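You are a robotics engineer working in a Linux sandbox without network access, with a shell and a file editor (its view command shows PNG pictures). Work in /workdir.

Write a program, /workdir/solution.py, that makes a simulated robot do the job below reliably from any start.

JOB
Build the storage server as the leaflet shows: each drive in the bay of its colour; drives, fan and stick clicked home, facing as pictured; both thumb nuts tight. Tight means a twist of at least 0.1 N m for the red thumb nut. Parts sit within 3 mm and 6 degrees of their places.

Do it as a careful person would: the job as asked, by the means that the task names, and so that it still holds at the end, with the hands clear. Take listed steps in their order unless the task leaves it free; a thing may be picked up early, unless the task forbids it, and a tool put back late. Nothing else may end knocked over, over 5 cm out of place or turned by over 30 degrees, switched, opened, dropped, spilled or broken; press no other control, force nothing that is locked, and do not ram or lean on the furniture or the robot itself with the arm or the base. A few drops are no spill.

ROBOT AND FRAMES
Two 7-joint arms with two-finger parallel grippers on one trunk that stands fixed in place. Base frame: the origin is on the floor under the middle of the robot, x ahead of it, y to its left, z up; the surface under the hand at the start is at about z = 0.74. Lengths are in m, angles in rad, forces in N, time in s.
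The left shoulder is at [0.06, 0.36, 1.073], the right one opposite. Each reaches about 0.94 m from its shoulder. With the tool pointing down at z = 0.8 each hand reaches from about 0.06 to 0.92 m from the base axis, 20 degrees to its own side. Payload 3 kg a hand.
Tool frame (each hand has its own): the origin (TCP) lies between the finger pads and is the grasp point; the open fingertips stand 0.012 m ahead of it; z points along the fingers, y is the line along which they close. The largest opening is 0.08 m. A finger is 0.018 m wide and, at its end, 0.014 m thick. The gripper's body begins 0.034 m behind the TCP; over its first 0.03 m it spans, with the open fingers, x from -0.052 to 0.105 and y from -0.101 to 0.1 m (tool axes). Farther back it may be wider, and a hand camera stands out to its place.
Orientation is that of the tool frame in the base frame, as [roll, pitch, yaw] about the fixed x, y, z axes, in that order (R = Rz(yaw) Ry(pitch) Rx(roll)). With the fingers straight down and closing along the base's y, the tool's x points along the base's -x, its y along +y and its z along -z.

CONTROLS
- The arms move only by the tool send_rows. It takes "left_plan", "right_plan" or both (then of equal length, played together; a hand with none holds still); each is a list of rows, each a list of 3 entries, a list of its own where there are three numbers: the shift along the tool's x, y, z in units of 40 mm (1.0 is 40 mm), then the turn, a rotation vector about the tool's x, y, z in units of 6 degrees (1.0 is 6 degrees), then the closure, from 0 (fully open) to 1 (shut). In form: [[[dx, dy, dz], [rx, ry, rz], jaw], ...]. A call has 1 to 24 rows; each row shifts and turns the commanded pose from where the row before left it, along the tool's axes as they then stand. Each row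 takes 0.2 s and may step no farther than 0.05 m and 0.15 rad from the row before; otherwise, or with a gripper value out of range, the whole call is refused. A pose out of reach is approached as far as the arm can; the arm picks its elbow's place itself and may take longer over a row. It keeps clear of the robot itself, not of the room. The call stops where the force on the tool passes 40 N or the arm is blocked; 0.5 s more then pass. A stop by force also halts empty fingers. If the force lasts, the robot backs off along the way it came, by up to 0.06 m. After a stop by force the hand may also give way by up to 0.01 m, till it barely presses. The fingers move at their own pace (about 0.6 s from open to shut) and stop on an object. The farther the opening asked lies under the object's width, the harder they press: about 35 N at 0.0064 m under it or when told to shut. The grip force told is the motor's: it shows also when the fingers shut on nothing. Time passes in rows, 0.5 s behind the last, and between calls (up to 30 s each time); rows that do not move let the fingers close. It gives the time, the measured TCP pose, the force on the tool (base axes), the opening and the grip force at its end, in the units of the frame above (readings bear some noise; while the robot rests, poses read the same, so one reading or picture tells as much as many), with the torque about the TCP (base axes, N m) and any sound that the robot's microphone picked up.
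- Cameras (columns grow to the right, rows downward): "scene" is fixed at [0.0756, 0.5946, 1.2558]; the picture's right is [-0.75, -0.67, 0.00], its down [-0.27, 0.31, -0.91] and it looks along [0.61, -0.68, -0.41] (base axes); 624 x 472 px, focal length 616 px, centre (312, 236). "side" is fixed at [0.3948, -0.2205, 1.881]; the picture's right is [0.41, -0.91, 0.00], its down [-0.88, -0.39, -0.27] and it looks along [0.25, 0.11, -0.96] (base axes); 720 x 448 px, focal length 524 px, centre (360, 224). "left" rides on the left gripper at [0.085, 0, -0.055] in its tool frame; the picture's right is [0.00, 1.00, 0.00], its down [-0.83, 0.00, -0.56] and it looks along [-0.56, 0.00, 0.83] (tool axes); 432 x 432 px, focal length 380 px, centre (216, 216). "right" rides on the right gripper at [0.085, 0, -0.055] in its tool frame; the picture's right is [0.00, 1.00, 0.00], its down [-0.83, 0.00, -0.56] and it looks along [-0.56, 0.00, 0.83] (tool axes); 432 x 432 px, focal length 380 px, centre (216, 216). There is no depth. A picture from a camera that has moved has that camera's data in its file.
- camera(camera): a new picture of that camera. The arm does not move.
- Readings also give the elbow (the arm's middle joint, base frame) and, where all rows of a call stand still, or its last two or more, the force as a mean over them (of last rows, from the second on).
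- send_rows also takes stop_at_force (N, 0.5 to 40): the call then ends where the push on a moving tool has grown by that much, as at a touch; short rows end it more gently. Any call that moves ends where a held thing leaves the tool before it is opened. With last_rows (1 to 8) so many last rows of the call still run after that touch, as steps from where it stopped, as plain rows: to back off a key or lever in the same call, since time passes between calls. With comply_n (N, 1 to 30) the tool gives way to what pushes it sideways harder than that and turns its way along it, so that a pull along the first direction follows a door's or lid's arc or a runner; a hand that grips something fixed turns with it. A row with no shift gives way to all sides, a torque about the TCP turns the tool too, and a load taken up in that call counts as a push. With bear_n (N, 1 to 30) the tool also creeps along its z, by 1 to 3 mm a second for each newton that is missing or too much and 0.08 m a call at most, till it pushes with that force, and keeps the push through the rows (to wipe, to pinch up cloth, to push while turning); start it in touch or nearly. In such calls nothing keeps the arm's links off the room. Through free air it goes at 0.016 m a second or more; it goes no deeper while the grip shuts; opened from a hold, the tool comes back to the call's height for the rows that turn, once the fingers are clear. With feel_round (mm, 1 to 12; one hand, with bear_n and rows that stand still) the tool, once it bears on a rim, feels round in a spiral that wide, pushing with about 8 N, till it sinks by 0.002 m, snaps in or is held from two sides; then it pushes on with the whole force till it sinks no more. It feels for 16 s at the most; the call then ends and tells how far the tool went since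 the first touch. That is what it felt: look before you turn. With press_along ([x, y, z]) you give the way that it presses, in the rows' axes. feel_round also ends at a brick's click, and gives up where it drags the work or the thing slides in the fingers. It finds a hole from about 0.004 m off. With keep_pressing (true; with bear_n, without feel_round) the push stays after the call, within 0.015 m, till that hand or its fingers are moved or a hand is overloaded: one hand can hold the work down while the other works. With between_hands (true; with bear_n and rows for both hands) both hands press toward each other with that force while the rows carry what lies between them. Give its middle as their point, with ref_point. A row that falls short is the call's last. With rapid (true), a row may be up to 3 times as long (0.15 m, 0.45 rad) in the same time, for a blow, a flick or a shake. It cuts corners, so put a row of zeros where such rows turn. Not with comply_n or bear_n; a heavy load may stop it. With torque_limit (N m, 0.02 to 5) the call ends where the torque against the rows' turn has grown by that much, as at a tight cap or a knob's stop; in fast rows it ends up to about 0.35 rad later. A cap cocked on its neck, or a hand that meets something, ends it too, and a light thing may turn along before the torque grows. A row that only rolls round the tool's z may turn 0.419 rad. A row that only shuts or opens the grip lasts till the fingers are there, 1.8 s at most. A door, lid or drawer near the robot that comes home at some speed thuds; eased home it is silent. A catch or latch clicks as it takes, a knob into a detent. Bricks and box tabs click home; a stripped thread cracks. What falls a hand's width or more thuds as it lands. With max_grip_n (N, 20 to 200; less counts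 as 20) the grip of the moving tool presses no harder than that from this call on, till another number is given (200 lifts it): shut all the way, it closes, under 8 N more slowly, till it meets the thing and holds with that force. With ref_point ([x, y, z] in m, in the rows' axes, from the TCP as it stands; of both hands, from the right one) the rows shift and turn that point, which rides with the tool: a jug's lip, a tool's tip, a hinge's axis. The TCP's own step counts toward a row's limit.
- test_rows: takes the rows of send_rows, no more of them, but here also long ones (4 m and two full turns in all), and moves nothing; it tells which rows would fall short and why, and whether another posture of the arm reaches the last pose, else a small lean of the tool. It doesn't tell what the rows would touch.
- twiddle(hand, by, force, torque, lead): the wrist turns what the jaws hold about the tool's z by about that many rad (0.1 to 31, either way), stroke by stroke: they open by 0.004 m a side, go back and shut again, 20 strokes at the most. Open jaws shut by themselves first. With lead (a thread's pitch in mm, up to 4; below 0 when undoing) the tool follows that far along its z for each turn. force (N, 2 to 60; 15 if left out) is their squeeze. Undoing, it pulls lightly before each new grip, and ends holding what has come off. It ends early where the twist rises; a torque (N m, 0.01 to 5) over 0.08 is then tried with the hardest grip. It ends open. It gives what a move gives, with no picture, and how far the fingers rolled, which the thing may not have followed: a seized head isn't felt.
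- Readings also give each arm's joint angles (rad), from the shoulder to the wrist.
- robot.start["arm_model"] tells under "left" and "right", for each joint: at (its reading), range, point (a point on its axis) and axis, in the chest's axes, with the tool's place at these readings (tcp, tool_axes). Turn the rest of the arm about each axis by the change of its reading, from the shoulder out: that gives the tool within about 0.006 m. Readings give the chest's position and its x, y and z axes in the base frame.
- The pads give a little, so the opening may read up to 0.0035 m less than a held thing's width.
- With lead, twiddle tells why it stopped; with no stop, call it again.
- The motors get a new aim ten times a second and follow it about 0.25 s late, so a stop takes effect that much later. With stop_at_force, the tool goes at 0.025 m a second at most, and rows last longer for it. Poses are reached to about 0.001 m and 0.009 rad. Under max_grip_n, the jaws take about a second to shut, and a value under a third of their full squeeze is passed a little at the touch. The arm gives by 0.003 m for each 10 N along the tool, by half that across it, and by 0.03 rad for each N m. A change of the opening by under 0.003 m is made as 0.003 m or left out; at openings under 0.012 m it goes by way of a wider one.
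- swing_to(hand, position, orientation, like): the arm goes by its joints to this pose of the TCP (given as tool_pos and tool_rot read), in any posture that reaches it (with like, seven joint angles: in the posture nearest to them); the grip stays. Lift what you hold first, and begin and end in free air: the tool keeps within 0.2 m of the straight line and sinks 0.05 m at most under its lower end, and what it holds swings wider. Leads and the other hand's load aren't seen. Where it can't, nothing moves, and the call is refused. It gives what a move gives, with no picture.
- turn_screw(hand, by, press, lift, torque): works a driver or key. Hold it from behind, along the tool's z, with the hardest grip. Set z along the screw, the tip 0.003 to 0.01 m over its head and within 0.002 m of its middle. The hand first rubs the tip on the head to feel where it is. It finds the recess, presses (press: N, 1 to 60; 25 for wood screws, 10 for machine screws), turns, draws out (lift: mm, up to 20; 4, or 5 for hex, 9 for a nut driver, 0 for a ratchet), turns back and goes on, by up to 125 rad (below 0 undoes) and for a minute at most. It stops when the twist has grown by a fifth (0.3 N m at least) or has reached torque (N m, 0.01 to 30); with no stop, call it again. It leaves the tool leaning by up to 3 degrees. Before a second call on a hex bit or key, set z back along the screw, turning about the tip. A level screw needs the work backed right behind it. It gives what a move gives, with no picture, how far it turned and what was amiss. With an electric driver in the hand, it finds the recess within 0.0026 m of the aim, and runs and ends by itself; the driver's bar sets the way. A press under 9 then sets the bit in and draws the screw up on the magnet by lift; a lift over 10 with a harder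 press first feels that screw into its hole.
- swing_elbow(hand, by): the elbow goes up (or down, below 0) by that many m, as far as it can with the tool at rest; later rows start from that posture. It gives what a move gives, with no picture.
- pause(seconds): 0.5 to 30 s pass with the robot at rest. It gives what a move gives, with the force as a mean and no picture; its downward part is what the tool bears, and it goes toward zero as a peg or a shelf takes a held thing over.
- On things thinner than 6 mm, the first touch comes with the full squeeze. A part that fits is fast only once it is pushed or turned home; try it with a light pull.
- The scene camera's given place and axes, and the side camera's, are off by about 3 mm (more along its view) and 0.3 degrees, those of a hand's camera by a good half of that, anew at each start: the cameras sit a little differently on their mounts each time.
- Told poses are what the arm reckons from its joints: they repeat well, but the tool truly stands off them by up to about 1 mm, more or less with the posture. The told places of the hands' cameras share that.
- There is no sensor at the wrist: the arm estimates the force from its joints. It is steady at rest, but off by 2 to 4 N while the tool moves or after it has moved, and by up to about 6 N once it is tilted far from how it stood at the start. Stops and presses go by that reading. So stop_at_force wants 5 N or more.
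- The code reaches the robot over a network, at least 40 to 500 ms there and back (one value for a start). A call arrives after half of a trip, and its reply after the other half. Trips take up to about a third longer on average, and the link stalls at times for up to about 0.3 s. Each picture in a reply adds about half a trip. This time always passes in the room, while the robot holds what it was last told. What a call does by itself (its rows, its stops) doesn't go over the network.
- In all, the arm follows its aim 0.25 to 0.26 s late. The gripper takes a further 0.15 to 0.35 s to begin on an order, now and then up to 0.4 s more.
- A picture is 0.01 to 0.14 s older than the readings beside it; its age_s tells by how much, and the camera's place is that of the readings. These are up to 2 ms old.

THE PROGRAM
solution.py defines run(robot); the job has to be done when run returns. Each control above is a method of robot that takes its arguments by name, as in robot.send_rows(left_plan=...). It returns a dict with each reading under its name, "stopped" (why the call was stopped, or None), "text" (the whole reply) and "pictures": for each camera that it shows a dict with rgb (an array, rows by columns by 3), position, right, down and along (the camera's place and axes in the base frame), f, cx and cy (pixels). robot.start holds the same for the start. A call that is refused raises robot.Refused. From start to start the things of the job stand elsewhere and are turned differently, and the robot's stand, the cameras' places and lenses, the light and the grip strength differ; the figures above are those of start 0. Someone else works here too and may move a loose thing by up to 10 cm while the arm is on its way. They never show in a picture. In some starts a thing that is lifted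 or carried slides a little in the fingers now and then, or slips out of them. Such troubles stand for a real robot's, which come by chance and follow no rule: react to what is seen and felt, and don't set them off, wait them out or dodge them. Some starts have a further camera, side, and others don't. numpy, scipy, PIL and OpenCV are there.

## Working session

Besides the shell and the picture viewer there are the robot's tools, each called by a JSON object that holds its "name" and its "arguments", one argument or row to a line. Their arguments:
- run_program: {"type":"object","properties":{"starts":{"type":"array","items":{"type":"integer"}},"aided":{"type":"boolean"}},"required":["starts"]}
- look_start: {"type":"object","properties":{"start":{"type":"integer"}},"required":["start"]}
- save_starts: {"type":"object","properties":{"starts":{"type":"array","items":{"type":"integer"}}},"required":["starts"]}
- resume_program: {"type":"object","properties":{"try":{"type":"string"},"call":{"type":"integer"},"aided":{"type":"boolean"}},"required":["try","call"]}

Start 0 reads:
t: 0.0
left_tool_pos: [0.6282, 0.283, 1.0814]
left_tool_rot: [3.141, 0.0, -3.14]
left_force: [0.0, 0.0, 0.0]
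left_moment: [0.0, 0.0, 0.0]
left_finger_gap: 0.08
left_finger_force: 0.1
left_joint angles: [0.07, 0.07, 0.066, 1.955, -0.005, 1.117, 0.14]
left_elbow: [0.163, 0.3472, 1.3821]
right_tool_pos: [0.6031, -0.1939, 1.0258]
right_tool_rot: [3.141, 0.0, -3.14]
right_force: [0.0, 0.0, 0.0]
right_moment: [0.0, 0.0, 0.0]
right_finger_gap: 0.08
right_finger_force: 0.1
right_joint angles: [0.209, 0.105, 0.089, 2.058, -0.012, 0.977, 0.304]
right_elbow: [0.171, -0.3289, 1.3792]
chest position: [0.0001, -0.0001, 1.073]
chest axes: [[1.0, 0.0004, 0.0], [-0.0004, 1.0, 0.0], [0.0, 0.0, 1.0]]
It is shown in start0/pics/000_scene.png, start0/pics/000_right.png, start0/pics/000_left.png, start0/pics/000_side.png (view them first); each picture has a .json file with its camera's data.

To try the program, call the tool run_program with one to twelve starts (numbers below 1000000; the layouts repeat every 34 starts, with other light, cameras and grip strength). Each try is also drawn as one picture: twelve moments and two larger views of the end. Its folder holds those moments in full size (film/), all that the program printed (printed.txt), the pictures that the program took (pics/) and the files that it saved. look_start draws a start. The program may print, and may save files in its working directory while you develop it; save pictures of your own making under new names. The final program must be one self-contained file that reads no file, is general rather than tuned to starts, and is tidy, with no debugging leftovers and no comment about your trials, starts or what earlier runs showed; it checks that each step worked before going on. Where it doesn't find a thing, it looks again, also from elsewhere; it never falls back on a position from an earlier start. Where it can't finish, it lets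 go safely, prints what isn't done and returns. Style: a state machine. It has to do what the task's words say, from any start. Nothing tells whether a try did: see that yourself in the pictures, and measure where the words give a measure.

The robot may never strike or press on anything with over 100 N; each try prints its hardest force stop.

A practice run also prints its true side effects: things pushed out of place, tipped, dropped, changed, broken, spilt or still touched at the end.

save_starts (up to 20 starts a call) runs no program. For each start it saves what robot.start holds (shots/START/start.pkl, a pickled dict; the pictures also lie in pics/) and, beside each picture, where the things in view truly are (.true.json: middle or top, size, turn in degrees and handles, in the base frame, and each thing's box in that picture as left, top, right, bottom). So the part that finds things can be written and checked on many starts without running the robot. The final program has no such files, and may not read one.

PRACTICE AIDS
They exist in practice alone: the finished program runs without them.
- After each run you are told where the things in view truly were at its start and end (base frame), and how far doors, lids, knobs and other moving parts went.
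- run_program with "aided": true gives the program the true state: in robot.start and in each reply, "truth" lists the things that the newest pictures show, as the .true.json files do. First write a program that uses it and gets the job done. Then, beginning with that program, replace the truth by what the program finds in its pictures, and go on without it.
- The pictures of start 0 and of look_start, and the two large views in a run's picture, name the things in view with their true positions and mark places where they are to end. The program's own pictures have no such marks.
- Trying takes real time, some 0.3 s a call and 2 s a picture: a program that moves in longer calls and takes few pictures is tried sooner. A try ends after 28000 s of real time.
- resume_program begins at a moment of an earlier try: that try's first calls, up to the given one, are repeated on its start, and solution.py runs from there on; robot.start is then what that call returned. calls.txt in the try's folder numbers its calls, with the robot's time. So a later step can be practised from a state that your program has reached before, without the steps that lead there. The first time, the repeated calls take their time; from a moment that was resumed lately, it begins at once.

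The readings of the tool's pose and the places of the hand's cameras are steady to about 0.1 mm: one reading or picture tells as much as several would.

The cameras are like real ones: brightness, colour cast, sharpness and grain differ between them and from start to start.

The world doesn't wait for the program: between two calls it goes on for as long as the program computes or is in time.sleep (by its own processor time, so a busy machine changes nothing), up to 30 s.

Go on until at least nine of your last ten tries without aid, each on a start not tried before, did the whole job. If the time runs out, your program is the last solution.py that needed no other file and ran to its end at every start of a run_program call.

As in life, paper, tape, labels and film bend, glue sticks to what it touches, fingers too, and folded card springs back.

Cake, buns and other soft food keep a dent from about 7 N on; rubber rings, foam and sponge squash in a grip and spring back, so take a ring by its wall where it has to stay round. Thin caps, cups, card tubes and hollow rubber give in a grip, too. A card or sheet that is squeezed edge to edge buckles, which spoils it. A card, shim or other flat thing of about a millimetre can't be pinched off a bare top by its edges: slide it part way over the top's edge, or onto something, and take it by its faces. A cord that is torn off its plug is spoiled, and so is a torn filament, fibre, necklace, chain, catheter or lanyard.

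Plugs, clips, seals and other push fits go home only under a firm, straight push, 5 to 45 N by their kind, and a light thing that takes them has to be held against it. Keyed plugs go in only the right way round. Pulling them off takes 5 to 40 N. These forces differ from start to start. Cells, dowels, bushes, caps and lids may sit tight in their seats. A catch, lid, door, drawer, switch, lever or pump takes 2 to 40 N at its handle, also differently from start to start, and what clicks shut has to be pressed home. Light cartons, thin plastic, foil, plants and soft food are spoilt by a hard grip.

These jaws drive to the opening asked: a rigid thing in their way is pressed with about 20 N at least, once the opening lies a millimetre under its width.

```bash
cd /workdir; ls -laR . | head -50; cat start0/pics/*.json; nproc; free -g; python3 -V; pip list 2>/dev/null
```

```text
.:
total 16
drwxr-xr-x  4 agent agent 4096 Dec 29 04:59 .
drwxr-xr-x 22 root  root  4096 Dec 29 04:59 ..
drwxr-xr-x  2 agent agent 4096 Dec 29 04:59 pics
drwxr-xr-x  3 agent agent 4096 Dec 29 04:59 start0

./pics:
total 8
drwxr-xr-x 2 agent agent 4096 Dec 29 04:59 .
drwxr-xr-x 4 agent agent 4096 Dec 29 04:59 ..

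./start0:
total 12
drwxr-xr-x 3 agent agent 4096 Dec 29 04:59 .
drwxr-xr-x 4 agent agent 4096 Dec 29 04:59 ..
drwxr-xr-x 2 agent agent 4096 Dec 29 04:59 pics

./start0/pics:
total 1532
drwxr-xr-x 2 agent agent   4096 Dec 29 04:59 .
drwxr-xr-x 3 agent agent   4096 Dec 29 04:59 ..
-rw-r--r-- 1 agent agent    195 Jan  1  1970 000_left.json
-rw-r--r-- 1 agent agent 267157 Jan  1  1970 000_left.png
-rw-r--r-- 1 agent agent    192 Jan  1  1970 000_right.json
-rw-r--r-- 1 agent agent 284931 Jan  1  1970 000_right.png
-rw-r--r-- 1 agent agent    198 Jan  1  1970 000_scene.json
-rw-r--r-- 1 agent agent 473794 Jan  1  1970 000_scene.png
-rw-r--r-- 1 agent agent    197 Jan  1  1970 000_side.json
-rw-r--r-- 1 agent agent 510970 Jan  1  1970 000_side.png
{"position": [0.5426, 0.2823, 1.1362], "right": [0.0001, 1.0, 0.0001], "down": [0.8269, -0.0001, 0.5624], "along": [0.5624, 0.0001, -0.8269], "f": 380.4, "cx": 216.0, "cy": 216.0, "age_s": 0.041}{"position": [0.5179, -0.1938, 1.0808], "right": [-0.0, 1.0, -0.0001], "down": [0.8265, 0.0, 0.5629], "along": [0.5629, -0.0002, -0.8266], "f": 380.4, "cx": 216.0, "cy": 216.0, "age_s": 0.025}{"position": [0.0756, 0.5946, 1.2558], "right": [-0.7468, -0.665, 0.0], "down": [-0.2748, 0.3086, -0.9106], "along": [0.6056, -0.6801, -0.4132], "f": 615.5, "cx": 312.0, "cy": 236.0, "age_s": 0.114}{"position": [0.3948, -0.2205, 1.881], "right": [0.4101, -0.912, 0.0], "down": [-0.8775, -0.3945, -0.2728], "along": [0.2488, 0.1119, -0.9621], "f": 524.4, "cx": 360.0, "cy": 224.0, "age_s": 0.098}2
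               total        used        free      shared  buff/cache   available
Mem:               3           0           3           0           0           3
Swap:              0           0           0
Python 3.13.15
```

View /workdir/start0/pics/000_scene.png

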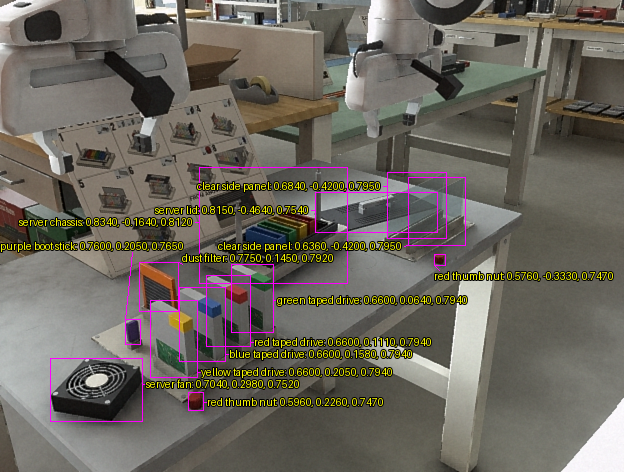

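View /workdir/start0/pics/000_right.png

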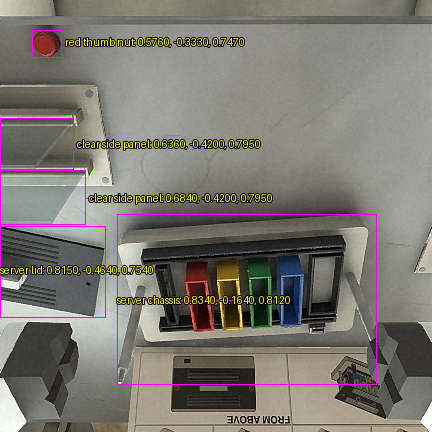

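View /workdir/start0/pics/000_left.png

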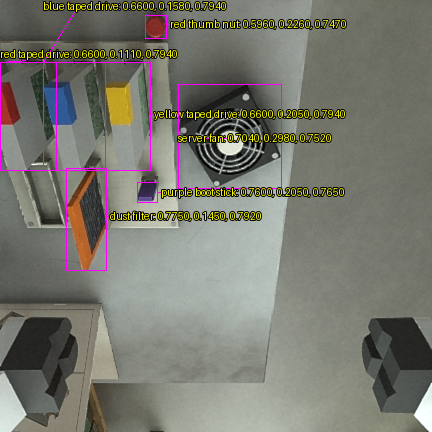

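View /workdir/start0/pics/000_side.png

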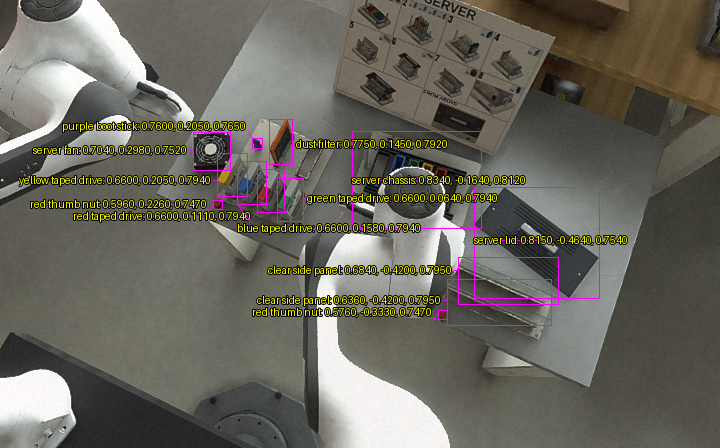

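{"name": "save_starts", "arguments": {
  "starts": [0,1,2,3,4,5,6,7,8,9,10,11,12,13,14,15,16,17,18,19]
}}

```text
shots/0: start.pkl, pics/000_scene.true.json, pics/000_right.true.json, pics/000_left.true.json, pics/000_side.true.json
shots/1: start.pkl, pics/000_scene.true.json, pics/000_right.true.json, pics/000_left.true.json, pics/000_side.true.json
shots/2: start.pkl, pics/000_scene.true.json, pics/000_right.true.json, pics/000_left.true.json, pics/000_side.true.json
shots/3: start.pkl, pics/000_scene.true.json, pics/000_right.true.json, pics/000_left.true.json, pics/000_side.true.json
shots/4: start.pkl, pics/000_scene.true.json, pics/000_right.true.json, pics/000_left.true.json, pics/000_side.true.json
shots/5: start.pkl, pics/000_scene.true.json, pics/000_right.true.json, pics/000_left.true.json, pics/000_side.true.json
shots/6: start.pkl, pics/000_scene.true.json, pics/000_right.true.json, pics/000_left.true.json, pics/000_side.true.json
shots/7: start.pkl, pics/000_scene.true.json, pics/000_right.true.json, pics/000_left.true.json, pics/000_side.true.json
shots/8: start.pkl, pics/000_scene.true.json, pics/000_right.true.json, pics/000_left.true.json, pics/000_side.true.json
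shots/9: start.pkl, pics/000_scene.true.json, pics/000_right.true.json, pics/000_left.true.json, pics/000_side.true.json
shots/10: start.pkl, pics/000_scene.true.json, pics/000_right.true.json, pics/000_left.true.json, pics/000_side.true.json
shots/11: start.pkl, pics/000_scene.true.json, pics/000_right.true.json, pics/000_left.true.json, pics/000_side.true.json
shots/12: start.pkl, pics/000_scene.true.json, pics/000_right.true.json, pics/000_left.true.json, pics/000_side.true.json
shots/13: start.pkl, pics/000_scene.true.json, pics/000_right.true.json, pics/000_left.true.json, pics/000_side.true.json
shots/14: start.pkl, pics/000_scene.true.json, pics/000_right.true.json, pics/000_left.true.json, pics/000_side.true.json
shots/15: start.pkl, pics/000_scene.true.json, pics/000_right.true.json, pics/000_left.true.json, pics/000_side.true.json
shots/16: start.pkl, pics/000_scene.true.json, pics/000_right.true.json, pics/000_left.true.json, pics/000_side.true.json
shots/17: start.pkl, pics/000_scene.true.json, pics/000_right.true.json, pics/000_left.true.json, pics/000_side.true.json
shots/18: start.pkl, pics/000_scene.true.json, pics/000_right.true.json, pics/000_left.true.json, pics/000_side.true.json
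shots/19: start.pkl, pics/000_scene.true.json, pics/000_right.true.json, pics/000_left.true.json, pics/000_side.true.json
```

{"name": "save_starts", "arguments": {
  "starts": [20,21,22,23,24,25,26,27,28,29,30,31,32,33]
}}

```text
shots/20: start.pkl, pics/000_scene.true.json, pics/000_right.true.json, pics/000_left.true.json, pics/000_side.true.json
shots/21: start.pkl, pics/000_scene.true.json, pics/000_right.true.json, pics/000_left.true.json, pics/000_side.true.json
shots/22: start.pkl, pics/000_scene.true.json, pics/000_right.true.json, pics/000_left.true.json, pics/000_side.true.json
shots/23: start.pkl, pics/000_scene.true.json, pics/000_right.true.json, pics/000_left.true.json, pics/000_side.true.json
shots/24: start.pkl, pics/000_scene.true.json, pics/000_right.true.json, pics/000_left.true.json, pics/000_side.true.json
shots/25: start.pkl, pics/000_scene.true.json, pics/000_right.true.json, pics/000_left.true.json, pics/000_side.true.json
shots/26: start.pkl, pics/000_scene.true.json, pics/000_right.true.json, pics/000_left.true.json, pics/000_side.true.json
shots/27: start.pkl, pics/000_scene.true.json, pics/000_right.true.json, pics/000_left.true.json, pics/000_side.true.json
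shots/28: start.pkl, pics/000_scene.true.json, pics/000_right.true.json, pics/000_left.true.json, pics/000_side.true.json
shots/29: start.pkl, pics/000_scene.true.json, pics/000_right.true.json, pics/000_left.true.json, pics/000_side.true.json
shots/30: start.pkl, pics/000_scene.true.json, pics/000_right.true.json, pics/000_left.true.json, pics/000_side.true.json
shots/31: start.pkl, pics/000_scene.true.json, pics/000_right.true.json, pics/000_left.true.json, pics/000_side.true.json
shots/32: start.pkl, pics/000_scene.true.json, pics/000_right.true.json, pics/000_left.true.json, pics/000_side.true.json
shots/33: start.pkl, pics/000_scene.true.json, pics/000_right.true.json, pics/000_left.true.json, pics/000_side.true.json
```

```bash
cd /workdir; ls -R shots/0; cat shots/0/pics/000_scene.true.json; echo; python3 -c "
import pickle
s=pickle.load(open('shots/0/start.pkl','rb'))
for k,v in s.items():
    if k=='pictures':
        for c,p in v.items(): print(c,{a:(b if a!='rgb' else b.shape) for a,b in p.items()})
    else: print(k,':',v)
"; python3 -c "import cv2, scipy, numpy, PIL; print(cv2.__version__, scipy.__version__, numpy.__version__, PIL.__version__)"; python3 -c "import matplotlib"; which gcc g++
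```

```text
shots/0:
pics
start.pkl

shots/0/pics:
000_left.json
000_left.png
000_left.true.json
000_right.json
000_right.png
000_right.true.json
000_scene.json
000_scene.png
000_scene.true.json
000_side.json
000_side.png
000_side.true.json
{"time_s": 0.0, "things": [{"name": "server chassis", "centre": [0.834, -0.164, 0.812], "size": [0.258, 0.158, 0.144], "yaw": 95.0, "tilt": 0, "foot_top_z": [0.74, 0.884], "box": [199, 167, 347, 283]}, {"name": "dust filter", "centre": [0.775, 0.145, 0.792], "size": [0.006, 0.08, 0.096], "yaw": -90.0, "tilt": 0, "foot_top_z": [0.744, 0.84], "box": [139, 262, 178, 311]}, {"name": "clear side panel", "centre": [0.636, -0.42, 0.795], "size": [0.2, 0.003, 0.102], "yaw": -90.0, "tilt": 1, "foot_top_z": [0.744, 0.846], "box": [408, 177, 465, 245]}, {"name": "clear side panel", "centre": [0.684, -0.42, 0.795], "size": [0.2, 0.003, 0.102], "yaw": -90.0, "tilt": 1, "foot_top_z": [0.744, 0.846], "box": [387, 172, 446, 238]}, {"name": "server lid", "centre": [0.815, -0.464, 0.754], "size": [0.258, 0.116, 0.028], "yaw": 74.0, "tilt": 0, "foot_top_z": [0.74, 0.768], "box": [315, 192, 437, 232]}, {"name": "red taped drive", "centre": [0.66, 0.111, 0.794], "size": [0.015, 0.07, 0.1], "yaw": -90.0, "tilt": 0, "foot_top_z": [0.744, 0.844], "box": [206, 275, 250, 346]}, {"name": "yellow taped drive", "centre": [0.66, 0.205, 0.794], "size": [0.015, 0.07, 0.1], "yaw": -90.0, "tilt": 0, "foot_top_z": [0.744, 0.844], "box": [150, 300, 197, 377]}, {"name": "green taped drive", "centre": [0.66, 0.064, 0.794], "size": [0.015, 0.07, 0.1], "yaw": -90.0, "tilt": 0, "foot_top_z": [0.744, 0.844], "box": [231, 264, 273, 332]}, {"name": "blue taped drive", "centre": [0.66, 0.158, 0.794], "size": [0.015, 0.07, 0.1], "yaw": -90.0, "tilt": 0, "foot_top_z": [0.744, 0.844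], "box": [179, 287, 225, 361]}, {"name": "server fan", "centre": [0.704, 0.298, 0.752], "size": [0.025, 0.08, 0.08], "yaw": -61.0, "tilt": 90, "foot_top_z": [0.74, 0.765], "box": [50, 358, 142, 421]}, {"name": "red thumb nut", "centre": [0.596, 0.226, 0.747], "size": [0.018, 0.018, 0.015], "yaw": -63.0, "tilt": 0, "foot_top_z": [0.74, 0.755], "box": [188, 392, 203, 410]}, {"name": "red thumb nut", "centre": [0.576, -0.333, 0.747], "size": [0.018, 0.018, 0.015], "yaw": 96.0, "tilt": 0, "foot_top_z": [0.74, 0.755], "box": [434, 254, 445, 265]}, {"name": "purple boot stick", "centre": [0.76, 0.205, 0.765], "size": [0.018, 0.009, 0.042], "yaw": -90.0, "tilt": 0, "foot_top_z": [0.744, 0.786], "box": [125, 319, 140, 344]}]}
stopped : None
text : t: 0.0
left_tool_pos: [0.6282, 0.283, 1.0814]
left_tool_rot: [3.141, 0.0, -3.14]
left_force: [0.0, 0.0, 0.0]
left_moment: [0.0, 0.0, 0.0]
left_finger_gap: 0.08
left_finger_force: 0.1
left_joint angles: [0.07, 0.07, 0.066, 1.955, -0.005, 1.117, 0.14]
left_elbow: [0.163, 0.3472, 1.3821]
right_tool_pos: [0.6031, -0.1939, 1.0258]
right_tool_rot: [3.141, 0.0, -3.14]
right_force: [0.0, 0.0, 0.0]
right_moment: [0.0, 0.0, 0.0]
right_finger_gap: 0.08
right_finger_force: 0.1
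right_joint angles: [0.209, 0.105, 0.089, 2.058, -0.012, 0.977, 0.304]
right_elbow: [0.171, -0.3289, 1.3792]
chest position: [0.0001, -0.0001, 1.073]
chest axes: [[1.0, 0.0004, 0.0], [-0.0004, 1.0, 0.0], [0.0, 0.0, 1.0]]
t : 0.0
left_tool_pos : [0.6282, 0.283, 1.0814]
left_tool_rot : [3.141, 0.0, -3.14]
left_force : [0.0, 0.0, 0.0]
left_moment : [0.0, 0.0, 0.0]
left_finger_gap : 0.08
left_finger_force : 0.1
left_joint angles : [0.07, 0.07, 0.066, 1.955, -0.005, 1.117, 0.14]
left_elbow : [0.163, 0.3472, 1.3821]
right_tool_pos : [0.6031, -0.1939, 1.0258]
right_tool_rot : [3.141, 0.0, -3.14]
right_force : [0.0, 0.0, 0.0]
right_moment : [0.0, 0.0, 0.0]
right_finger_gap : 0.08
right_finger_force : 0.1
right_joint angles : [0.209, 0.105, 0.089, 2.058, -0.012, 0.977, 0.304]
right_elbow : [0.171, -0.3289, 1.3792]
chest position : [0.0001, -0.0001, 1.073]
chest axes : [[1.0, 0.0004, 0.0], [-0.0004, 1.0, 0.0], [0.0, 0.0, 1.0]]
scene {'position': array([0.0756, 0.5946, 1.2558]), 'right': array([-0.7468, -0.665 ,  0.    ]), 'down': array([-0.2748,  0.3086, -0.9106]), 'along': array([ 0.6056, -0.6801, -0.4132]), 'f': 615.5, 'cx': 312.0, 'cy': 236.0, 'age_s': 0.114, 'rgb': (472, 624, 3)}
right {'position': array([ 0.5179, -0.1938,  1.0808]), 'right': array([-0.e+00,  1.e+00, -1.e-04]), 'down': array([0.8265, 0.    , 0.5629]), 'along': array([ 5.629e-01, -2.000e-04, -8.266e-01]), 'f': 380.4, 'cx': 216.0, 'cy': 216.0, 'age_s': 0.025, 'rgb': (432, 432, 3)}
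left {'position': array([0.5426, 0.2823, 1.1362]), 'right': array([1.e-04, 1.e+00, 1.e-04]), 'down': array([ 8.269e-01, -1.000e-04,  5.624e-01]), 'along': array([ 5.624e-01,  1.000e-04, -8.269e-01]), 'f': 380.4, 'cx': 216.0, 'cy': 216.0, 'age_s': 0.041, 'rgb': (432, 432, 3)}
side {'position': array([ 0.3948, -0.2205,  1.881 ]), 'right': array([ 0.4101, -0.912 ,  0.    ]), 'down': array([-0.8775, -0.3945, -0.2728]), 'along': array([ 0.2488,  0.1119, -0.9621]), 'f': 524.4, 'cx': 360.0, 'cy': 224.0, 'age_s': 0.098, 'rgb': (448, 720, 3)}
arm_model : {'left': {'at': [0.06999, 0.06999, 0.06685, 1.95477, -0.00524, 1.11719, 0.13945], 'range': [[-2.86234, 2.86234], [-1.72788, 1.72788], [-2.86234, 2.86234], [0.10472, 3.03687], [-2.86234, 2.86234], [-0.57596, 3.12414], [-3.64774, 2.07694]], 'point': [[0.06, 0.36, 0.0], [0.06, 0.36, 0.0], [0.082, 0.3585, 0.3152], [0.1635, 0.3472, 0.3095], [0.5412, 0.2948, 0.2153], [0.5412, 0.2948, 0.2153], [0.6284, 0.2827, 0.1083]], 'axis': [[0.0, 0.0, -1.0], [0.0699, 0.9976, 0.0], [-0.0697, 0.0049, -0.9976], [0.1362, 0.9907, -0.0047], [-0.8902, 0.1245, 0.4383], [0.1385, 0.9904, 0.0], [0.0001, 0.0, 1.0]], 'slides': [False, False, False, False, False, False, False], 'tcp': [0.6284, 0.2827, 0.0083], 'tool_axes': [[-1.0, -0.0005, 0.0001], [-0.0005, 1.0, 0.0], [-0.0001, 0.0, -1.0]]}, 'right': {'at': [0.20944, 0.10524, 0.08936, 2.05827, -0.01169, 0.97826, 0.30421], 'range': [[-2.86234, 2.86234], [-1.72788, 1.72788], [-2.86234, 2.86234], [0.10472, 3.03687], [-2.86234, 2.86234], [-0.57596, 3.12414], [-3.64774, 2.07694]], 'point': [[0.06, -0.36, 0.0], [0.06, -0.36, 0.0], [0.0925, -0.3531, 0.3143], [0.1709, -0.3289, 0.3056], [0.519, -0.2204, 0.1597], [0.519, -0.2204, 0.1597], [0.603, -0.194, 0.0527]], 'axis': [[0.0, 0.0, 1.0], [-0.208, 0.9781, 0.0], [0.1027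, 0.0218, 0.9945], [-0.2939, 0.9558, 0.0094], [0.7914, 0.2489, -0.5583], [-0.3002, 0.9539, -0.0004], [0.0003, -0.0003, -1.0]], 'slides': [False, False, False, False, False, False, False], 'tcp': [0.603, -0.194, -0.0473], 'tool_axes': [[-1.0, -0.0007, -0.0003], [-0.0007, 1.0, -0.0003], [0.0003, -0.0003, -1.0]]}}
4.12.0 1.16.1 2.3.5 12.3.0Traceback (most recent call last):
  File "<string>", line 1, in <module>
    import matplotlib
ModuleNotFoundError: No module named 'matplotlib'
which: no gcc in (/usr/local/sbin:/usr/local/bin:/usr/sbin:/usr/bin:/sbin:/bin)
which: no g++ in (/usr/local/sbin:/usr/local/bin:/usr/sbin:/usr/bin:/sbin:/bin)
```

```bash
cd /workdir; python3 -c "
import json,glob,pickle,os
import numpy as np
for s in range(34):
    T={}
    for f in sorted(glob.glob(f'shots/{s}/pics/*.true.json')):
        for t in json.load(open(f))['things']:
            T[(t['name'],tuple(t['centre']))]=t
    st=pickle.load(open(f'shots/{s}/start.pkl','rb'))
    print('---',s,list(st['pictures']), st['left_tool_pos'],st['right_tool_pos'],st['chest position'],st['chest axes'][0], st['pictures']['scene']['position'], round(st['pictures']['left']['f']), st['pictures']['left']['rgb'].shape)
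    if s<12:
      for k in sorted(T): t=T[k]; print('   ',t['name'],t['centre'],t['size'],t['yaw'],t['tilt'])
"
```

```text
--- 0 ['scene', 'right', 'left', 'side'] [0.6282, 0.283, 1.0814] [0.6031, -0.1939, 1.0258] [0.0001, -0.0001, 1.073] [1.0, 0.0004, 0.0] [0.0756 0.5946 1.2558] 380 (432, 432, 3)
    blue taped drive [0.66, 0.158, 0.794] [0.015, 0.07, 0.1] -90.0 0
    clear side panel [0.636, -0.42, 0.795] [0.2, 0.003, 0.102] -90.0 1
    clear side panel [0.684, -0.42, 0.795] [0.2, 0.003, 0.102] -90.0 1
    dust filter [0.775, 0.145, 0.792] [0.006, 0.08, 0.096] -90.0 0
    green taped drive [0.66, 0.064, 0.794] [0.015, 0.07, 0.1] -90.0 0
    purple boot stick [0.76, 0.205, 0.765] [0.018, 0.009, 0.042] -90.0 0
    red taped drive [0.66, 0.111, 0.794] [0.015, 0.07, 0.1] -90.0 0
    red thumb nut [0.576, -0.333, 0.747] [0.018, 0.018, 0.015] 96.0 0
    red thumb nut [0.596, 0.226, 0.747] [0.018, 0.018, 0.015] -63.0 0
    server chassis [0.834, -0.164, 0.812] [0.258, 0.158, 0.144] 95.0 0
    server fan [0.704, 0.298, 0.752] [0.025, 0.08, 0.08] -61.0 90
    server lid [0.815, -0.464, 0.754] [0.258, 0.116, 0.028] 74.0 0
    yellow taped drive [0.66, 0.205, 0.794] [0.015, 0.07, 0.1] -90.0 0
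--- 1 ['scene', 'right', 'left', 'side'] [0.5645, 0.2116, 1.1] [0.6162, -0.3171, 1.0116] [0.0001, 0.0001, 1.073] [1.0, 0.0, 0.0] [0.142  0.6142 1.1648] 380 (432, 432, 3)
    blue taped drive [0.66, 0.158, 0.794] [0.015, 0.07, 0.1] -90.0 0
    clear side panel [0.636, -0.42, 0.795] [0.2, 0.003, 0.102] -90.0 1
    clear side panel [0.684, -0.42, 0.795] [0.2, 0.003, 0.102] -90.0 1
    dust filter [0.775, 0.145, 0.792] [0.006, 0.08, 0.096] -90.0 0
    green taped drive [0.66, 0.064, 0.794] [0.015, 0.07, 0.1] -90.0 0
    purple boot stick [0.76, 0.205, 0.765] [0.018, 0.009, 0.042] -90.0 0
    red taped drive [0.66, 0.111, 0.794] [0.015, 0.07, 0.1] -90.0 0
    red thumb nut [0.578, 0.175, 0.747] [0.018, 0.018, 0.015] -21.0 0
    red thumb nut [0.642, -0.254, 0.747] [0.018, 0.018, 0.015] 55.0 0
    server chassis [0.779, -0.148, 0.812] [0.258, 0.158, 0.144] 77.0 0
    server fan [0.87, 0.235, 0.755] [0.025, 0.08, 0.08] 20.0 87
    server lid [0.828, -0.446, 0.754] [0.258, 0.116, 0.028] -83.0 0
    yellow taped drive [0.66, 0.205, 0.794] [0.015, 0.07, 0.1] -90.0 0
--- 2 ['scene', 'right', 'left', 'side'] [0.545, 0.2459, 0.9965] [0.5356, -0.2216, 0.9909] [-0.0001, 0.0, 1.073] [1.0, 0.0004, 0.0] [0.3293 0.7909 1.1986] 380 (432, 432, 3)
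    blue taped drive [0.61, 0.258, 0.794] [0.015, 0.07, 0.1] -90.0 0
    clear side panel [0.586, -0.32, 0.795] [0.2, 0.003, 0.102] -90.0 1
    clear side panel [0.634, -0.32, 0.795] [0.2, 0.003, 0.102] -90.0 1
    dust filter [0.725, 0.245, 0.792] [0.006, 0.08, 0.096] -90.0 0
    green taped drive [0.61, 0.164, 0.794] [0.015, 0.07, 0.1] -90.0 0
    purple boot stick [0.71, 0.305, 0.765] [0.018, 0.009, 0.042] -90.0 0
    red taped drive [0.61, 0.211, 0.794] [0.015, 0.07, 0.1] -90.0 0
    red thumb nut [0.608, 0.088, 0.747] [0.018, 0.018, 0.015] 121.0 0
    red thumb nut [0.848, -0.085, 0.747] [0.018, 0.018, 0.015] 101.0 0
    server chassis [0.726, -0.04, 0.812] [0.258, 0.158, 0.144] -89.0 0
    server fan [0.58, -0.11, 0.752] [0.025, 0.08, 0.08] -117.0 90
    server lid [0.794, -0.335, 0.754] [0.258, 0.116, 0.028] -105.0 0
    yellow taped drive [0.61, 0.305, 0.794] [0.015, 0.07, 0.1] -90.0 0
--- 3 ['scene', 'right', 'left', 'side'] [0.562, 0.2066, 1.0788] [0.6463, -0.252, 1.0571] [0.0001, -0.0, 1.0729] [1.0, 0.0004, 0.0] [0.324  0.6752 1.3018] 380 (432, 432, 3)
    blue taped drive [0.61, 0.208, 0.794] [0.015, 0.07, 0.1] -90.0 0
    clear side panel [0.586, -0.37, 0.795] [0.2, 0.003, 0.102] -90.0 1
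    clear side panel [0.634, -0.37, 0.795] [0.2, 0.003, 0.102] -90.0 1
    dust filter [0.725, 0.195, 0.792] [0.006, 0.08, 0.096] -90.0 0
    green taped drive [0.61, 0.114, 0.794] [0.015, 0.07, 0.1] -90.0 0
    purple boot stick [0.71, 0.255, 0.765] [0.018, 0.009, 0.042] -90.0 0
    red taped drive [0.61, 0.161, 0.794] [0.015, 0.07, 0.1] -90.0 0
    red thumb nut [0.548, 0.043, 0.747] [0.018, 0.018, 0.015] 9.0 0
    red thumb nut [0.836, -0.014, 0.747] [0.018, 0.018, 0.015] 153.0 0
    server chassis [0.683, -0.069, 0.812] [0.258, 0.158, 0.144] -92.0 0
    server fan [0.843, 0.198, 0.752] [0.025, 0.08, 0.08] -90.0 90
    server lid [0.786, -0.403, 0.754] [0.258, 0.116, 0.028] -108.0 0
    yellow taped drive [0.61, 0.255, 0.794] [0.015, 0.07, 0.1] -90.0 0
--- 4 ['scene', 'right', 'left', 'side'] [0.5858, 0.1341, 1.0951] [0.5076, -0.2564, 1.0129] [-0.0, 0.0002, 1.0729] [1.0, 0.0, 0.0] [0.2587 0.5737 1.2366] 380 (432, 432, 3)
    blue taped drive [0.61, 0.108, 0.794] [0.015, 0.07, 0.1] -90.0 0
    clear side panel [0.586, -0.47, 0.795] [0.2, 0.003, 0.102] -90.0 1
    clear side panel [0.634, -0.47, 0.795] [0.2, 0.003, 0.102] -90.0 1
    dust filter [0.725, 0.095, 0.792] [0.006, 0.08, 0.096] -90.0 0
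    green taped drive [0.61, 0.014, 0.794] [0.015, 0.07, 0.1] -90.0 0
    purple boot stick [0.71, 0.155, 0.765] [0.018, 0.009, 0.042] -90.0 0
    red taped drive [0.61, 0.061, 0.794] [0.015, 0.07, 0.1] -90.0 0
    red thumb nut [0.557, -0.208, 0.747] [0.018, 0.018, 0.015] 96.0 0
    red thumb nut [0.563, -0.103, 0.747] [0.018, 0.018, 0.015] 97.0 0
    server chassis [0.719, -0.184, 0.812] [0.258, 0.158, 0.144] 101.0 0
    server fan [0.84, 0.027, 0.752] [0.025, 0.08, 0.08] 35.0 90
    server lid [0.756, -0.487, 0.754] [0.258, 0.116, 0.028] 83.0 0
    yellow taped drive [0.61, 0.155, 0.794] [0.015, 0.07, 0.1] -90.0 0
--- 5 ['scene', 'right', 'left', 'side'] [0.5508, 0.2035, 1.0571] [0.6027, -0.2581, 1.0114] [-0.0002, -0.0001, 1.0731] [1.0, 0.0, 0.0] [0.2539 0.693  1.2205] 380 (432, 432, 3)
    blue taped drive [0.66, 0.158, 0.794] [0.015, 0.07, 0.1] -90.0 0
    clear side panel [0.636, -0.42, 0.795] [0.2, 0.003, 0.102] -90.0 1
    clear side panel [0.684, -0.42, 0.795] [0.2, 0.003, 0.102] -90.0 1
    dust filter [0.775, 0.145, 0.792] [0.006, 0.08, 0.096] -90.0 0
    green taped drive [0.66, 0.064, 0.794] [0.015, 0.07, 0.1] -90.0 0
    purple boot stick [0.76, 0.205, 0.765] [0.018, 0.009, 0.042] -90.0 0
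    red taped drive [0.66, 0.111, 0.794] [0.015, 0.07, 0.1] -90.0 0
    red thumb nut [0.62, -0.025, 0.747] [0.018, 0.018, 0.015] -156.0 0
    red thumb nut [0.897, -0.12, 0.747] [0.018, 0.018, 0.015] -46.0 0
    server chassis [0.754, -0.11, 0.812] [0.258, 0.158, 0.144] -90.0 0
    server fan [0.86, 0.242, 0.755] [0.025, 0.08, 0.08] 27.0 92
    server lid [0.914, -0.437, 0.754] [0.258, 0.116, 0.028] 178.0 0
    yellow taped drive [0.66, 0.205, 0.794] [0.015, 0.07, 0.1] -90.0 0
--- 6 ['scene', 'right', 'left', 'side'] [0.5025, 0.3019, 0.9986] [0.4081, -0.0446, 1.074] [0.0001, -0.0001, 1.0728] [1.0, 0.0, 0.0] [0.113  0.8097 1.1711] 380 (432, 432, 3)
    blue taped drive [0.61, 0.308, 0.794] [0.015, 0.07, 0.1] -90.0 0
    clear side panel [0.586, -0.27, 0.795] [0.2, 0.003, 0.102] -90.0 1
    clear side panel [0.634, -0.27, 0.795] [0.2, 0.003, 0.102] -90.0 1
    dust filter [0.725, 0.295, 0.792] [0.006, 0.08, 0.096] -90.0 0
    green taped drive [0.61, 0.214, 0.794] [0.015, 0.07, 0.1] -90.0 0
    purple boot stick [0.71, 0.355, 0.765] [0.018, 0.009, 0.042] -90.0 0
    red taped drive [0.61, 0.261, 0.794] [0.015, 0.07, 0.1] -90.0 0
    red thumb nut [0.668, -0.121, 0.747] [0.018, 0.018, 0.015] 130.0 0
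    red thumb nut [0.828, 0.136, 0.747] [0.018, 0.018, 0.015] -39.0 0
    server chassis [0.684, 0.045, 0.812] [0.258, 0.158, 0.144] -90.0 0
    server fan [0.788, 0.384, 0.756] [0.025, 0.08, 0.08] 37.0 95
    server lid [0.805, -0.32, 0.754] [0.258, 0.116, 0.028] -25.0 0
    yellow taped drive [0.61, 0.355, 0.794] [0.015, 0.07, 0.1] -90.0 0
--- 7 ['scene', 'right', 'left', 'side'] [0.5731, 0.2691, 0.9974] [0.5723, -0.1543, 1.036] [-0.0001, -0.0002, 1.0731] [1.0, 0.0004, 0.0] [0.1738 0.8033 1.1301] 380 (432, 432, 3)
    blue taped drive [0.61, 0.208, 0.794] [0.015, 0.07, 0.1] -90.0 0
    clear side panel [0.586, -0.37, 0.795] [0.2, 0.003, 0.102] -90.0 1
    clear side panel [0.634, -0.37, 0.795] [0.2, 0.003, 0.102] -90.0 1
    dust filter [0.725, 0.195, 0.792] [0.006, 0.08, 0.096] -90.0 0
    green taped drive [0.61, 0.114, 0.794] [0.015, 0.07, 0.1] -90.0 0
    purple boot stick [0.71, 0.255, 0.765] [0.018, 0.009, 0.042] -90.0 0
    red taped drive [0.61, 0.161, 0.794] [0.015, 0.07, 0.1] -90.0 0
    red thumb nut [0.556, 0.047, 0.747] [0.018, 0.018, 0.015] -138.0 0
    red thumb nut [0.582, -0.015, 0.747] [0.018, 0.018, 0.015] 72.0 0
    server chassis [0.729, -0.085, 0.812] [0.258, 0.158, 0.144] 110.0 0
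    server fan [0.841, 0.346, 0.752] [0.025, 0.08, 0.08] 177.0 90
    server lid [0.825, -0.466, 0.754] [0.258, 0.116, 0.028] -27.0 0
    yellow taped drive [0.61, 0.255, 0.794] [0.015, 0.07, 0.1] -90.0 0
--- 8 ['scene', 'right', 'left', 'side'] [0.4661, 0.2822, 1.0421] [0.5281, -0.1163, 1.03] [-0.0002, 0.0001, 1.0729] [1.0, 0.0004, 0.0] [0.1759 0.7732 1.0981] 380 (432, 432, 3)
    blue taped drive [0.61, 0.308, 0.794] [0.015, 0.07, 0.1] -90.0 0
    clear side panel [0.586, -0.27, 0.795] [0.2, 0.003, 0.102] -90.0 1
    clear side panel [0.634, -0.27, 0.795] [0.2, 0.003, 0.102] -90.0 1
    dust filter [0.725, 0.295, 0.792] [0.006, 0.08, 0.096] -90.0 0
    green taped drive [0.61, 0.214, 0.794] [0.015, 0.07, 0.1] -90.0 0
    purple boot stick [0.71, 0.355, 0.765] [0.018, 0.009, 0.042] -90.0 0
    red taped drive [0.61, 0.261, 0.794] [0.015, 0.07, 0.1] -90.0 0
    red thumb nut [0.59, -0.114, 0.747] [0.018, 0.018, 0.015] -36.0 0
    red thumb nut [0.595, -0.01, 0.747] [0.018, 0.018, 0.015] -95.0 0
    server chassis [0.714, 0.038, 0.812] [0.258, 0.158, 0.144] -90.0 0
    server fan [0.871, 0.115, 0.752] [0.025, 0.08, 0.08] 146.0 90
    server lid [0.799, -0.352, 0.754] [0.258, 0.116, 0.028] 105.0 0
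    yellow taped drive [0.61, 0.355, 0.794] [0.015, 0.07, 0.1] -90.0 0
--- 9 ['scene', 'right', 'left', 'side'] [0.5559, 0.3586, 1.0521] [0.5204, -0.1981, 1.0415] [0.0002, 0.0, 1.073] [1.0, 0.0004, 0.0] [0.0045 0.5802 1.2183] 380 (432, 432, 3)
    blue taped drive [0.66, 0.208, 0.794] [0.015, 0.07, 0.1] -90.0 0
    clear side panel [0.636, -0.37, 0.795] [0.2, 0.003, 0.102] -90.0 1
    clear side panel [0.684, -0.37, 0.795] [0.2, 0.003, 0.102] -90.0 1
    dust filter [0.775, 0.195, 0.792] [0.006, 0.08, 0.096] -90.0 0
    green taped drive [0.66, 0.114, 0.794] [0.015, 0.07, 0.1] -90.0 0
    purple boot stick [0.76, 0.255, 0.765] [0.018, 0.009, 0.042] -90.0 0
    red taped drive [0.66, 0.161, 0.794] [0.015, 0.07, 0.1] -90.0 0
    red thumb nut [0.573, -0.397, 0.747] [0.018, 0.018, 0.015] 11.0 0
    red thumb nut [0.593, 0.005, 0.747] [0.018, 0.018, 0.015] -170.0 0
    server chassis [0.723, -0.067, 0.812] [0.258, 0.158, 0.144] -85.0 0
    server fan [0.844, 0.324, 0.755] [0.025, 0.08, 0.08] 48.0 87
    server lid [0.837, -0.424, 0.754] [0.258, 0.116, 0.028] -101.0 0
    yellow taped drive [0.66, 0.255, 0.794] [0.015, 0.07, 0.1] -90.0 0
--- 10 ['scene', 'right', 'left', 'side'] [0.5614, 0.2696, 1.0915] [0.5919, -0.116, 1.0903] [-0.0002, -0.0001, 1.0729] [1.0, 0.0, 0.0] [0.2428 0.7977 1.1489] 380 (432, 432, 3)
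    blue taped drive [0.61, 0.258, 0.794] [0.015, 0.07, 0.1] -90.0 0
    clear side panel [0.586, -0.32, 0.795] [0.2, 0.003, 0.102] -90.0 1
    clear side panel [0.634, -0.32, 0.795] [0.2, 0.003, 0.102] -90.0 1
    dust filter [0.725, 0.245, 0.792] [0.006, 0.08, 0.096] -90.0 0
    green taped drive [0.61, 0.164, 0.794] [0.015, 0.07, 0.1] -90.0 0
    purple boot stick [0.71, 0.305, 0.765] [0.018, 0.009, 0.042] -90.0 0
    red taped drive [0.61, 0.211, 0.794] [0.015, 0.07, 0.1] -90.0 0
    red thumb nut [0.53, 0.214, 0.747] [0.018, 0.018, 0.015] 121.0 0
    red thumb nut [0.623, -0.029, 0.747] [0.018, 0.018, 0.015] -173.0 0
    server chassis [0.75, -0.02, 0.812] [0.258, 0.158, 0.144] -86.0 0
    server fan [0.886, 0.351, 0.752] [0.025, 0.08, 0.08] 80.0 90
    server lid [0.777, -0.313, 0.754] [0.258, 0.116, 0.028] -87.0 0
    yellow taped drive [0.61, 0.305, 0.794] [0.015, 0.07, 0.1] -90.0 0
--- 11 ['scene', 'right', 'left', 'side'] [0.5945, 0.3227, 1.0295] [0.6492, -0.2267, 1.0233] [-0.0, -0.0001, 1.0729] [1.0, 0.0004, 0.0] [0.2926 0.8951 1.0825] 380 (432, 432, 3)
    blue taped drive [0.61, 0.258, 0.794] [0.015, 0.07, 0.1] -90.0 0
    clear side panel [0.586, -0.32, 0.795] [0.2, 0.003, 0.102] -90.0 1
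    clear side panel [0.634, -0.32, 0.795] [0.2, 0.003, 0.102] -90.0 1
    dust filter [0.725, 0.245, 0.792] [0.006, 0.08, 0.096] -90.0 0
    green taped drive [0.61, 0.164, 0.794] [0.015, 0.07, 0.1] -90.0 0
    leaflet [0.959, 0.02, 0.873] [0.42, 0.193, 0.265] -91.0 0
    purple boot stick [0.71, 0.305, 0.765] [0.018, 0.009, 0.042] -90.0 0
    red taped drive [0.61, 0.211, 0.794] [0.015, 0.07, 0.1] -90.0 0
    red thumb nut [0.569, -0.114, 0.747] [0.018, 0.018, 0.015] -176.0 0
    red thumb nut [0.575, 0.111, 0.747] [0.018, 0.018, 0.015] 55.0 0
    server chassis [0.733, -0.015, 0.812] [0.258, 0.158, 0.144] -90.0 0
    server fan [0.803, 0.354, 0.755] [0.025, 0.08, 0.08] 42.0 87
    server lid [0.842, -0.426, 0.754] [0.258, 0.116, 0.028] -179.0 0
    yellow taped drive [0.61, 0.305, 0.794] [0.015, 0.07, 0.1] -90.0 0
--- 12 ['scene', 'right', 'left', 'side'] [0.5999, 0.3513, 1.0183] [0.5704, -0.1859, 1.0625] [0.0, -0.0001, 1.073] [1.0, 0.0004, 0.0] [0.159  0.8228 1.1137] 380 (432, 432, 3)
--- 13 ['scene', 'right', 'left', 'side'] [0.4582, 0.2522, 1.0045] [0.6156, -0.2786, 1.0781] [0.0002, -0.0001, 1.0728] [1.0, 0.0004, 0.0] [0.2017 0.8292 1.1038] 380 (432, 432, 3)
--- 14 ['scene', 'right', 'left', 'side'] [0.5338, 0.2473, 0.9933] [0.5756, -0.1986, 1.0073] [-0.0002, 0.0001, 1.073] [1.0, 0.0004, 0.0] [0.0477 0.6373 1.0783] 380 (432, 432, 3)
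--- 15 ['scene', 'right', 'left', 'side'] [0.6576, 0.2104, 0.9926] [0.6306, -0.2961, 1.1002] [0.0001, -0.0001, 1.073] [1.0, 0.0004, 0.0] [0.1423 0.6332 1.0953] 380 (432, 432, 3)
--- 16 ['scene', 'right', 'left', 'side'] [0.5113, 0.2739, 1.0434] [0.5365, -0.1892, 1.0357] [0.0001, 0.0, 1.073] [1.0, 0.0004, 0.0] [0.1894 0.9954 1.3257] 380 (432, 432, 3)
--- 17 ['scene', 'right', 'left', 'side'] [0.609, 0.2787, 1.1009] [0.5207, -0.2714, 1.0515] [-0.0, -0.0, 1.0731] [1.0, 0.0, 0.0] [0.0797 0.5724 1.1855] 380 (432, 432, 3)
--- 18 ['scene', 'right', 'left', 'side'] [0.4929, 0.1455, 1.0855] [0.4613, -0.3087, 1.0287] [-0.0, 0.0, 1.073] [1.0, 0.0004, 0.0] [0.1598 0.624  1.1173] 380 (432, 432, 3)
--- 19 ['scene', 'right', 'left', 'side'] [0.5729, 0.2695, 0.9944] [0.6027, -0.1796, 1.0352] [0.0, 0.0001, 1.0729] [1.0, 0.0, 0.0] [0.0602 0.5678 1.1936] 380 (432, 432, 3)
--- 20 ['scene', 'right', 'left', 'side'] [0.5566, 0.2902, 1.0478] [0.5645, -0.1848, 1.0488] [0.0001, 0.0002, 1.0728] [1.0, 0.0004, 0.0] [-0.1101 -1.1397  1.4818] 380 (432, 432, 3)
--- 21 ['scene', 'right', 'left', 'side'] [0.5177, 0.2933, 1.0415] [0.6162, -0.1731, 1.0856] [-0.0001, -0.0001, 1.073] [1.0, 0.0, 0.0] [0.248  1.0767 1.1284] 380 (432, 432, 3)
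--- 22 ['scene', 'right', 'left', 'side'] [0.6477, 0.2208, 1.0178] [0.4925, -0.2288, 1.0176] [0.0002, -0.0001, 1.0729] [1.0, 0.0, 0.0] [0.2091 0.6858 1.1224] 380 (432, 432, 3)
--- 23 ['scene', 'right', 'left', 'side'] [0.6312, 0.2811, 1.0523] [0.5523, -0.281, 1.0097] [0.0001, -0.0001, 1.0731] [1.0, 0.0004, 0.0] [0.0277 0.5631 1.2689] 380 (432, 432, 3)
--- 24 ['scene', 'right', 'left', 'side'] [0.5934, 0.2677, 1.0979] [0.6048, -0.1178, 1.0356] [0.0001, 0.0002, 1.073] [1.0, 0.0, 0.0] [0.0986 0.648  1.2825] 380 (432, 432, 3)
--- 25 ['scene', 'right', 'left', 'side'] [0.6358, 0.2255, 0.9936] [0.5704, -0.2104, 1.0427] [-0.0003, -0.0, 1.073] [1.0, 0.0004, 0.0] [0.0678 0.5592 1.1425] 380 (432, 432, 3)
--- 26 ['scene', 'right', 'left', 'side'] [0.569, 0.378, 1.0408] [0.6728, -0.1658, 1.0456] [-0.0001, -0.0001, 1.0728] [1.0, 0.0, 0.0] [0.3799 0.8877 1.2218] 380 (432, 432, 3)
--- 27 ['scene', 'right', 'left', 'side'] [0.6369, 0.2794, 1.0577] [0.595, -0.2413, 1.0374] [-0.0, -0.0001, 1.073] [1.0, 0.0004, 0.0] [0.3198 0.7393 1.1384] 380 (432, 432, 3)
--- 28 ['scene', 'right', 'left', 'side'] [0.4721, 0.2222, 1.0398] [0.6586, -0.2264, 1.0762] [0.0002, -0.0001, 1.0731] [1.0, 0.0004, 0.0] [0.1801 0.7481 1.2521] 380 (432, 432, 3)
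--- 29 ['scene', 'right', 'left', 'side'] [0.5727, 0.3381, 1.0743] [0.5532, -0.2136, 1.0423] [0.0, 0.0003, 1.073] [1.0, 0.0004, 0.0] [ 0.0985 -0.8163  1.3408] 380 (432, 432, 3)
--- 30 ['scene', 'right', 'left', 'side'] [0.6027, 0.2081, 1.0888] [0.6471, -0.2484, 1.0994] [-0.0001, -0.0, 1.0731] [1.0, 0.0004, 0.0] [0.3561 0.797  1.149 ] 380 (432, 432, 3)
--- 31 ['scene', 'right', 'left', 'side'] [0.5971, 0.1895, 1.0983] [0.6061, -0.2362, 1.0868] [-0.0001, 0.0001, 1.0732] [1.0, 0.0, 0.0] [0.226  0.6976 1.2404] 380 (432, 432, 3)
--- 32 ['scene', 'right', 'left', 'side'] [0.5456, 0.1981, 1.0911] [0.6091, -0.2921, 1.0092] [0.0001, 0.0002, 1.0728] [1.0, 0.0004, 0.0] [0.1737 0.6893 1.2484] 380 (432, 432, 3)
--- 33 ['scene', 'right', 'left', 'side'] [0.5107, 0.1665, 1.0091] [0.5694, -0.1919, 0.9953] [0.0001, 0.0, 1.0731] [1.0, 0.0, 0.0] [0.3522 0.7363 1.1872] 380 (432, 432, 3)
```

```bash
cd /workdir; mkdir -p tmp; cat > mont.py <<'E'
import sys,cv2,numpy as np
def mont(ims,cols,out,scale=1):
    ims=[cv2.imread(i) if isinstance(i,str) else i for i in ims]
    ims=[cv2.resize(i,None,fx=scale,fy=scale,interpolation=cv2.INTER_CUBIC if scale>1 else cv2.INTER_AREA) for i in ims]
    h=max(i.shape[0] for i in ims); w=max(i.shape[1] for i in ims)
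    rows=(len(ims)+cols-1)//cols
    M=np.zeros((rows*h,cols*w,3),np.uint8)
    for k,i in enumerate(ims):
        M[k//cols*h:k//cols*h+i.shape[0],k%cols*w:k%cols*w+i.shape[1]]=i
    cv2.imwrite(out,M)
if __name__=='__main__':
    mont(sys.argv[4:],int(sys.argv[2]),sys.argv[1],float(sys.argv[3]))
E
python3 mont.py tmp/a.png 3 1 shots/{0,1,2,3,4,5,6,7,8}/pics/000_scene.png
```

```text
(no output)
```

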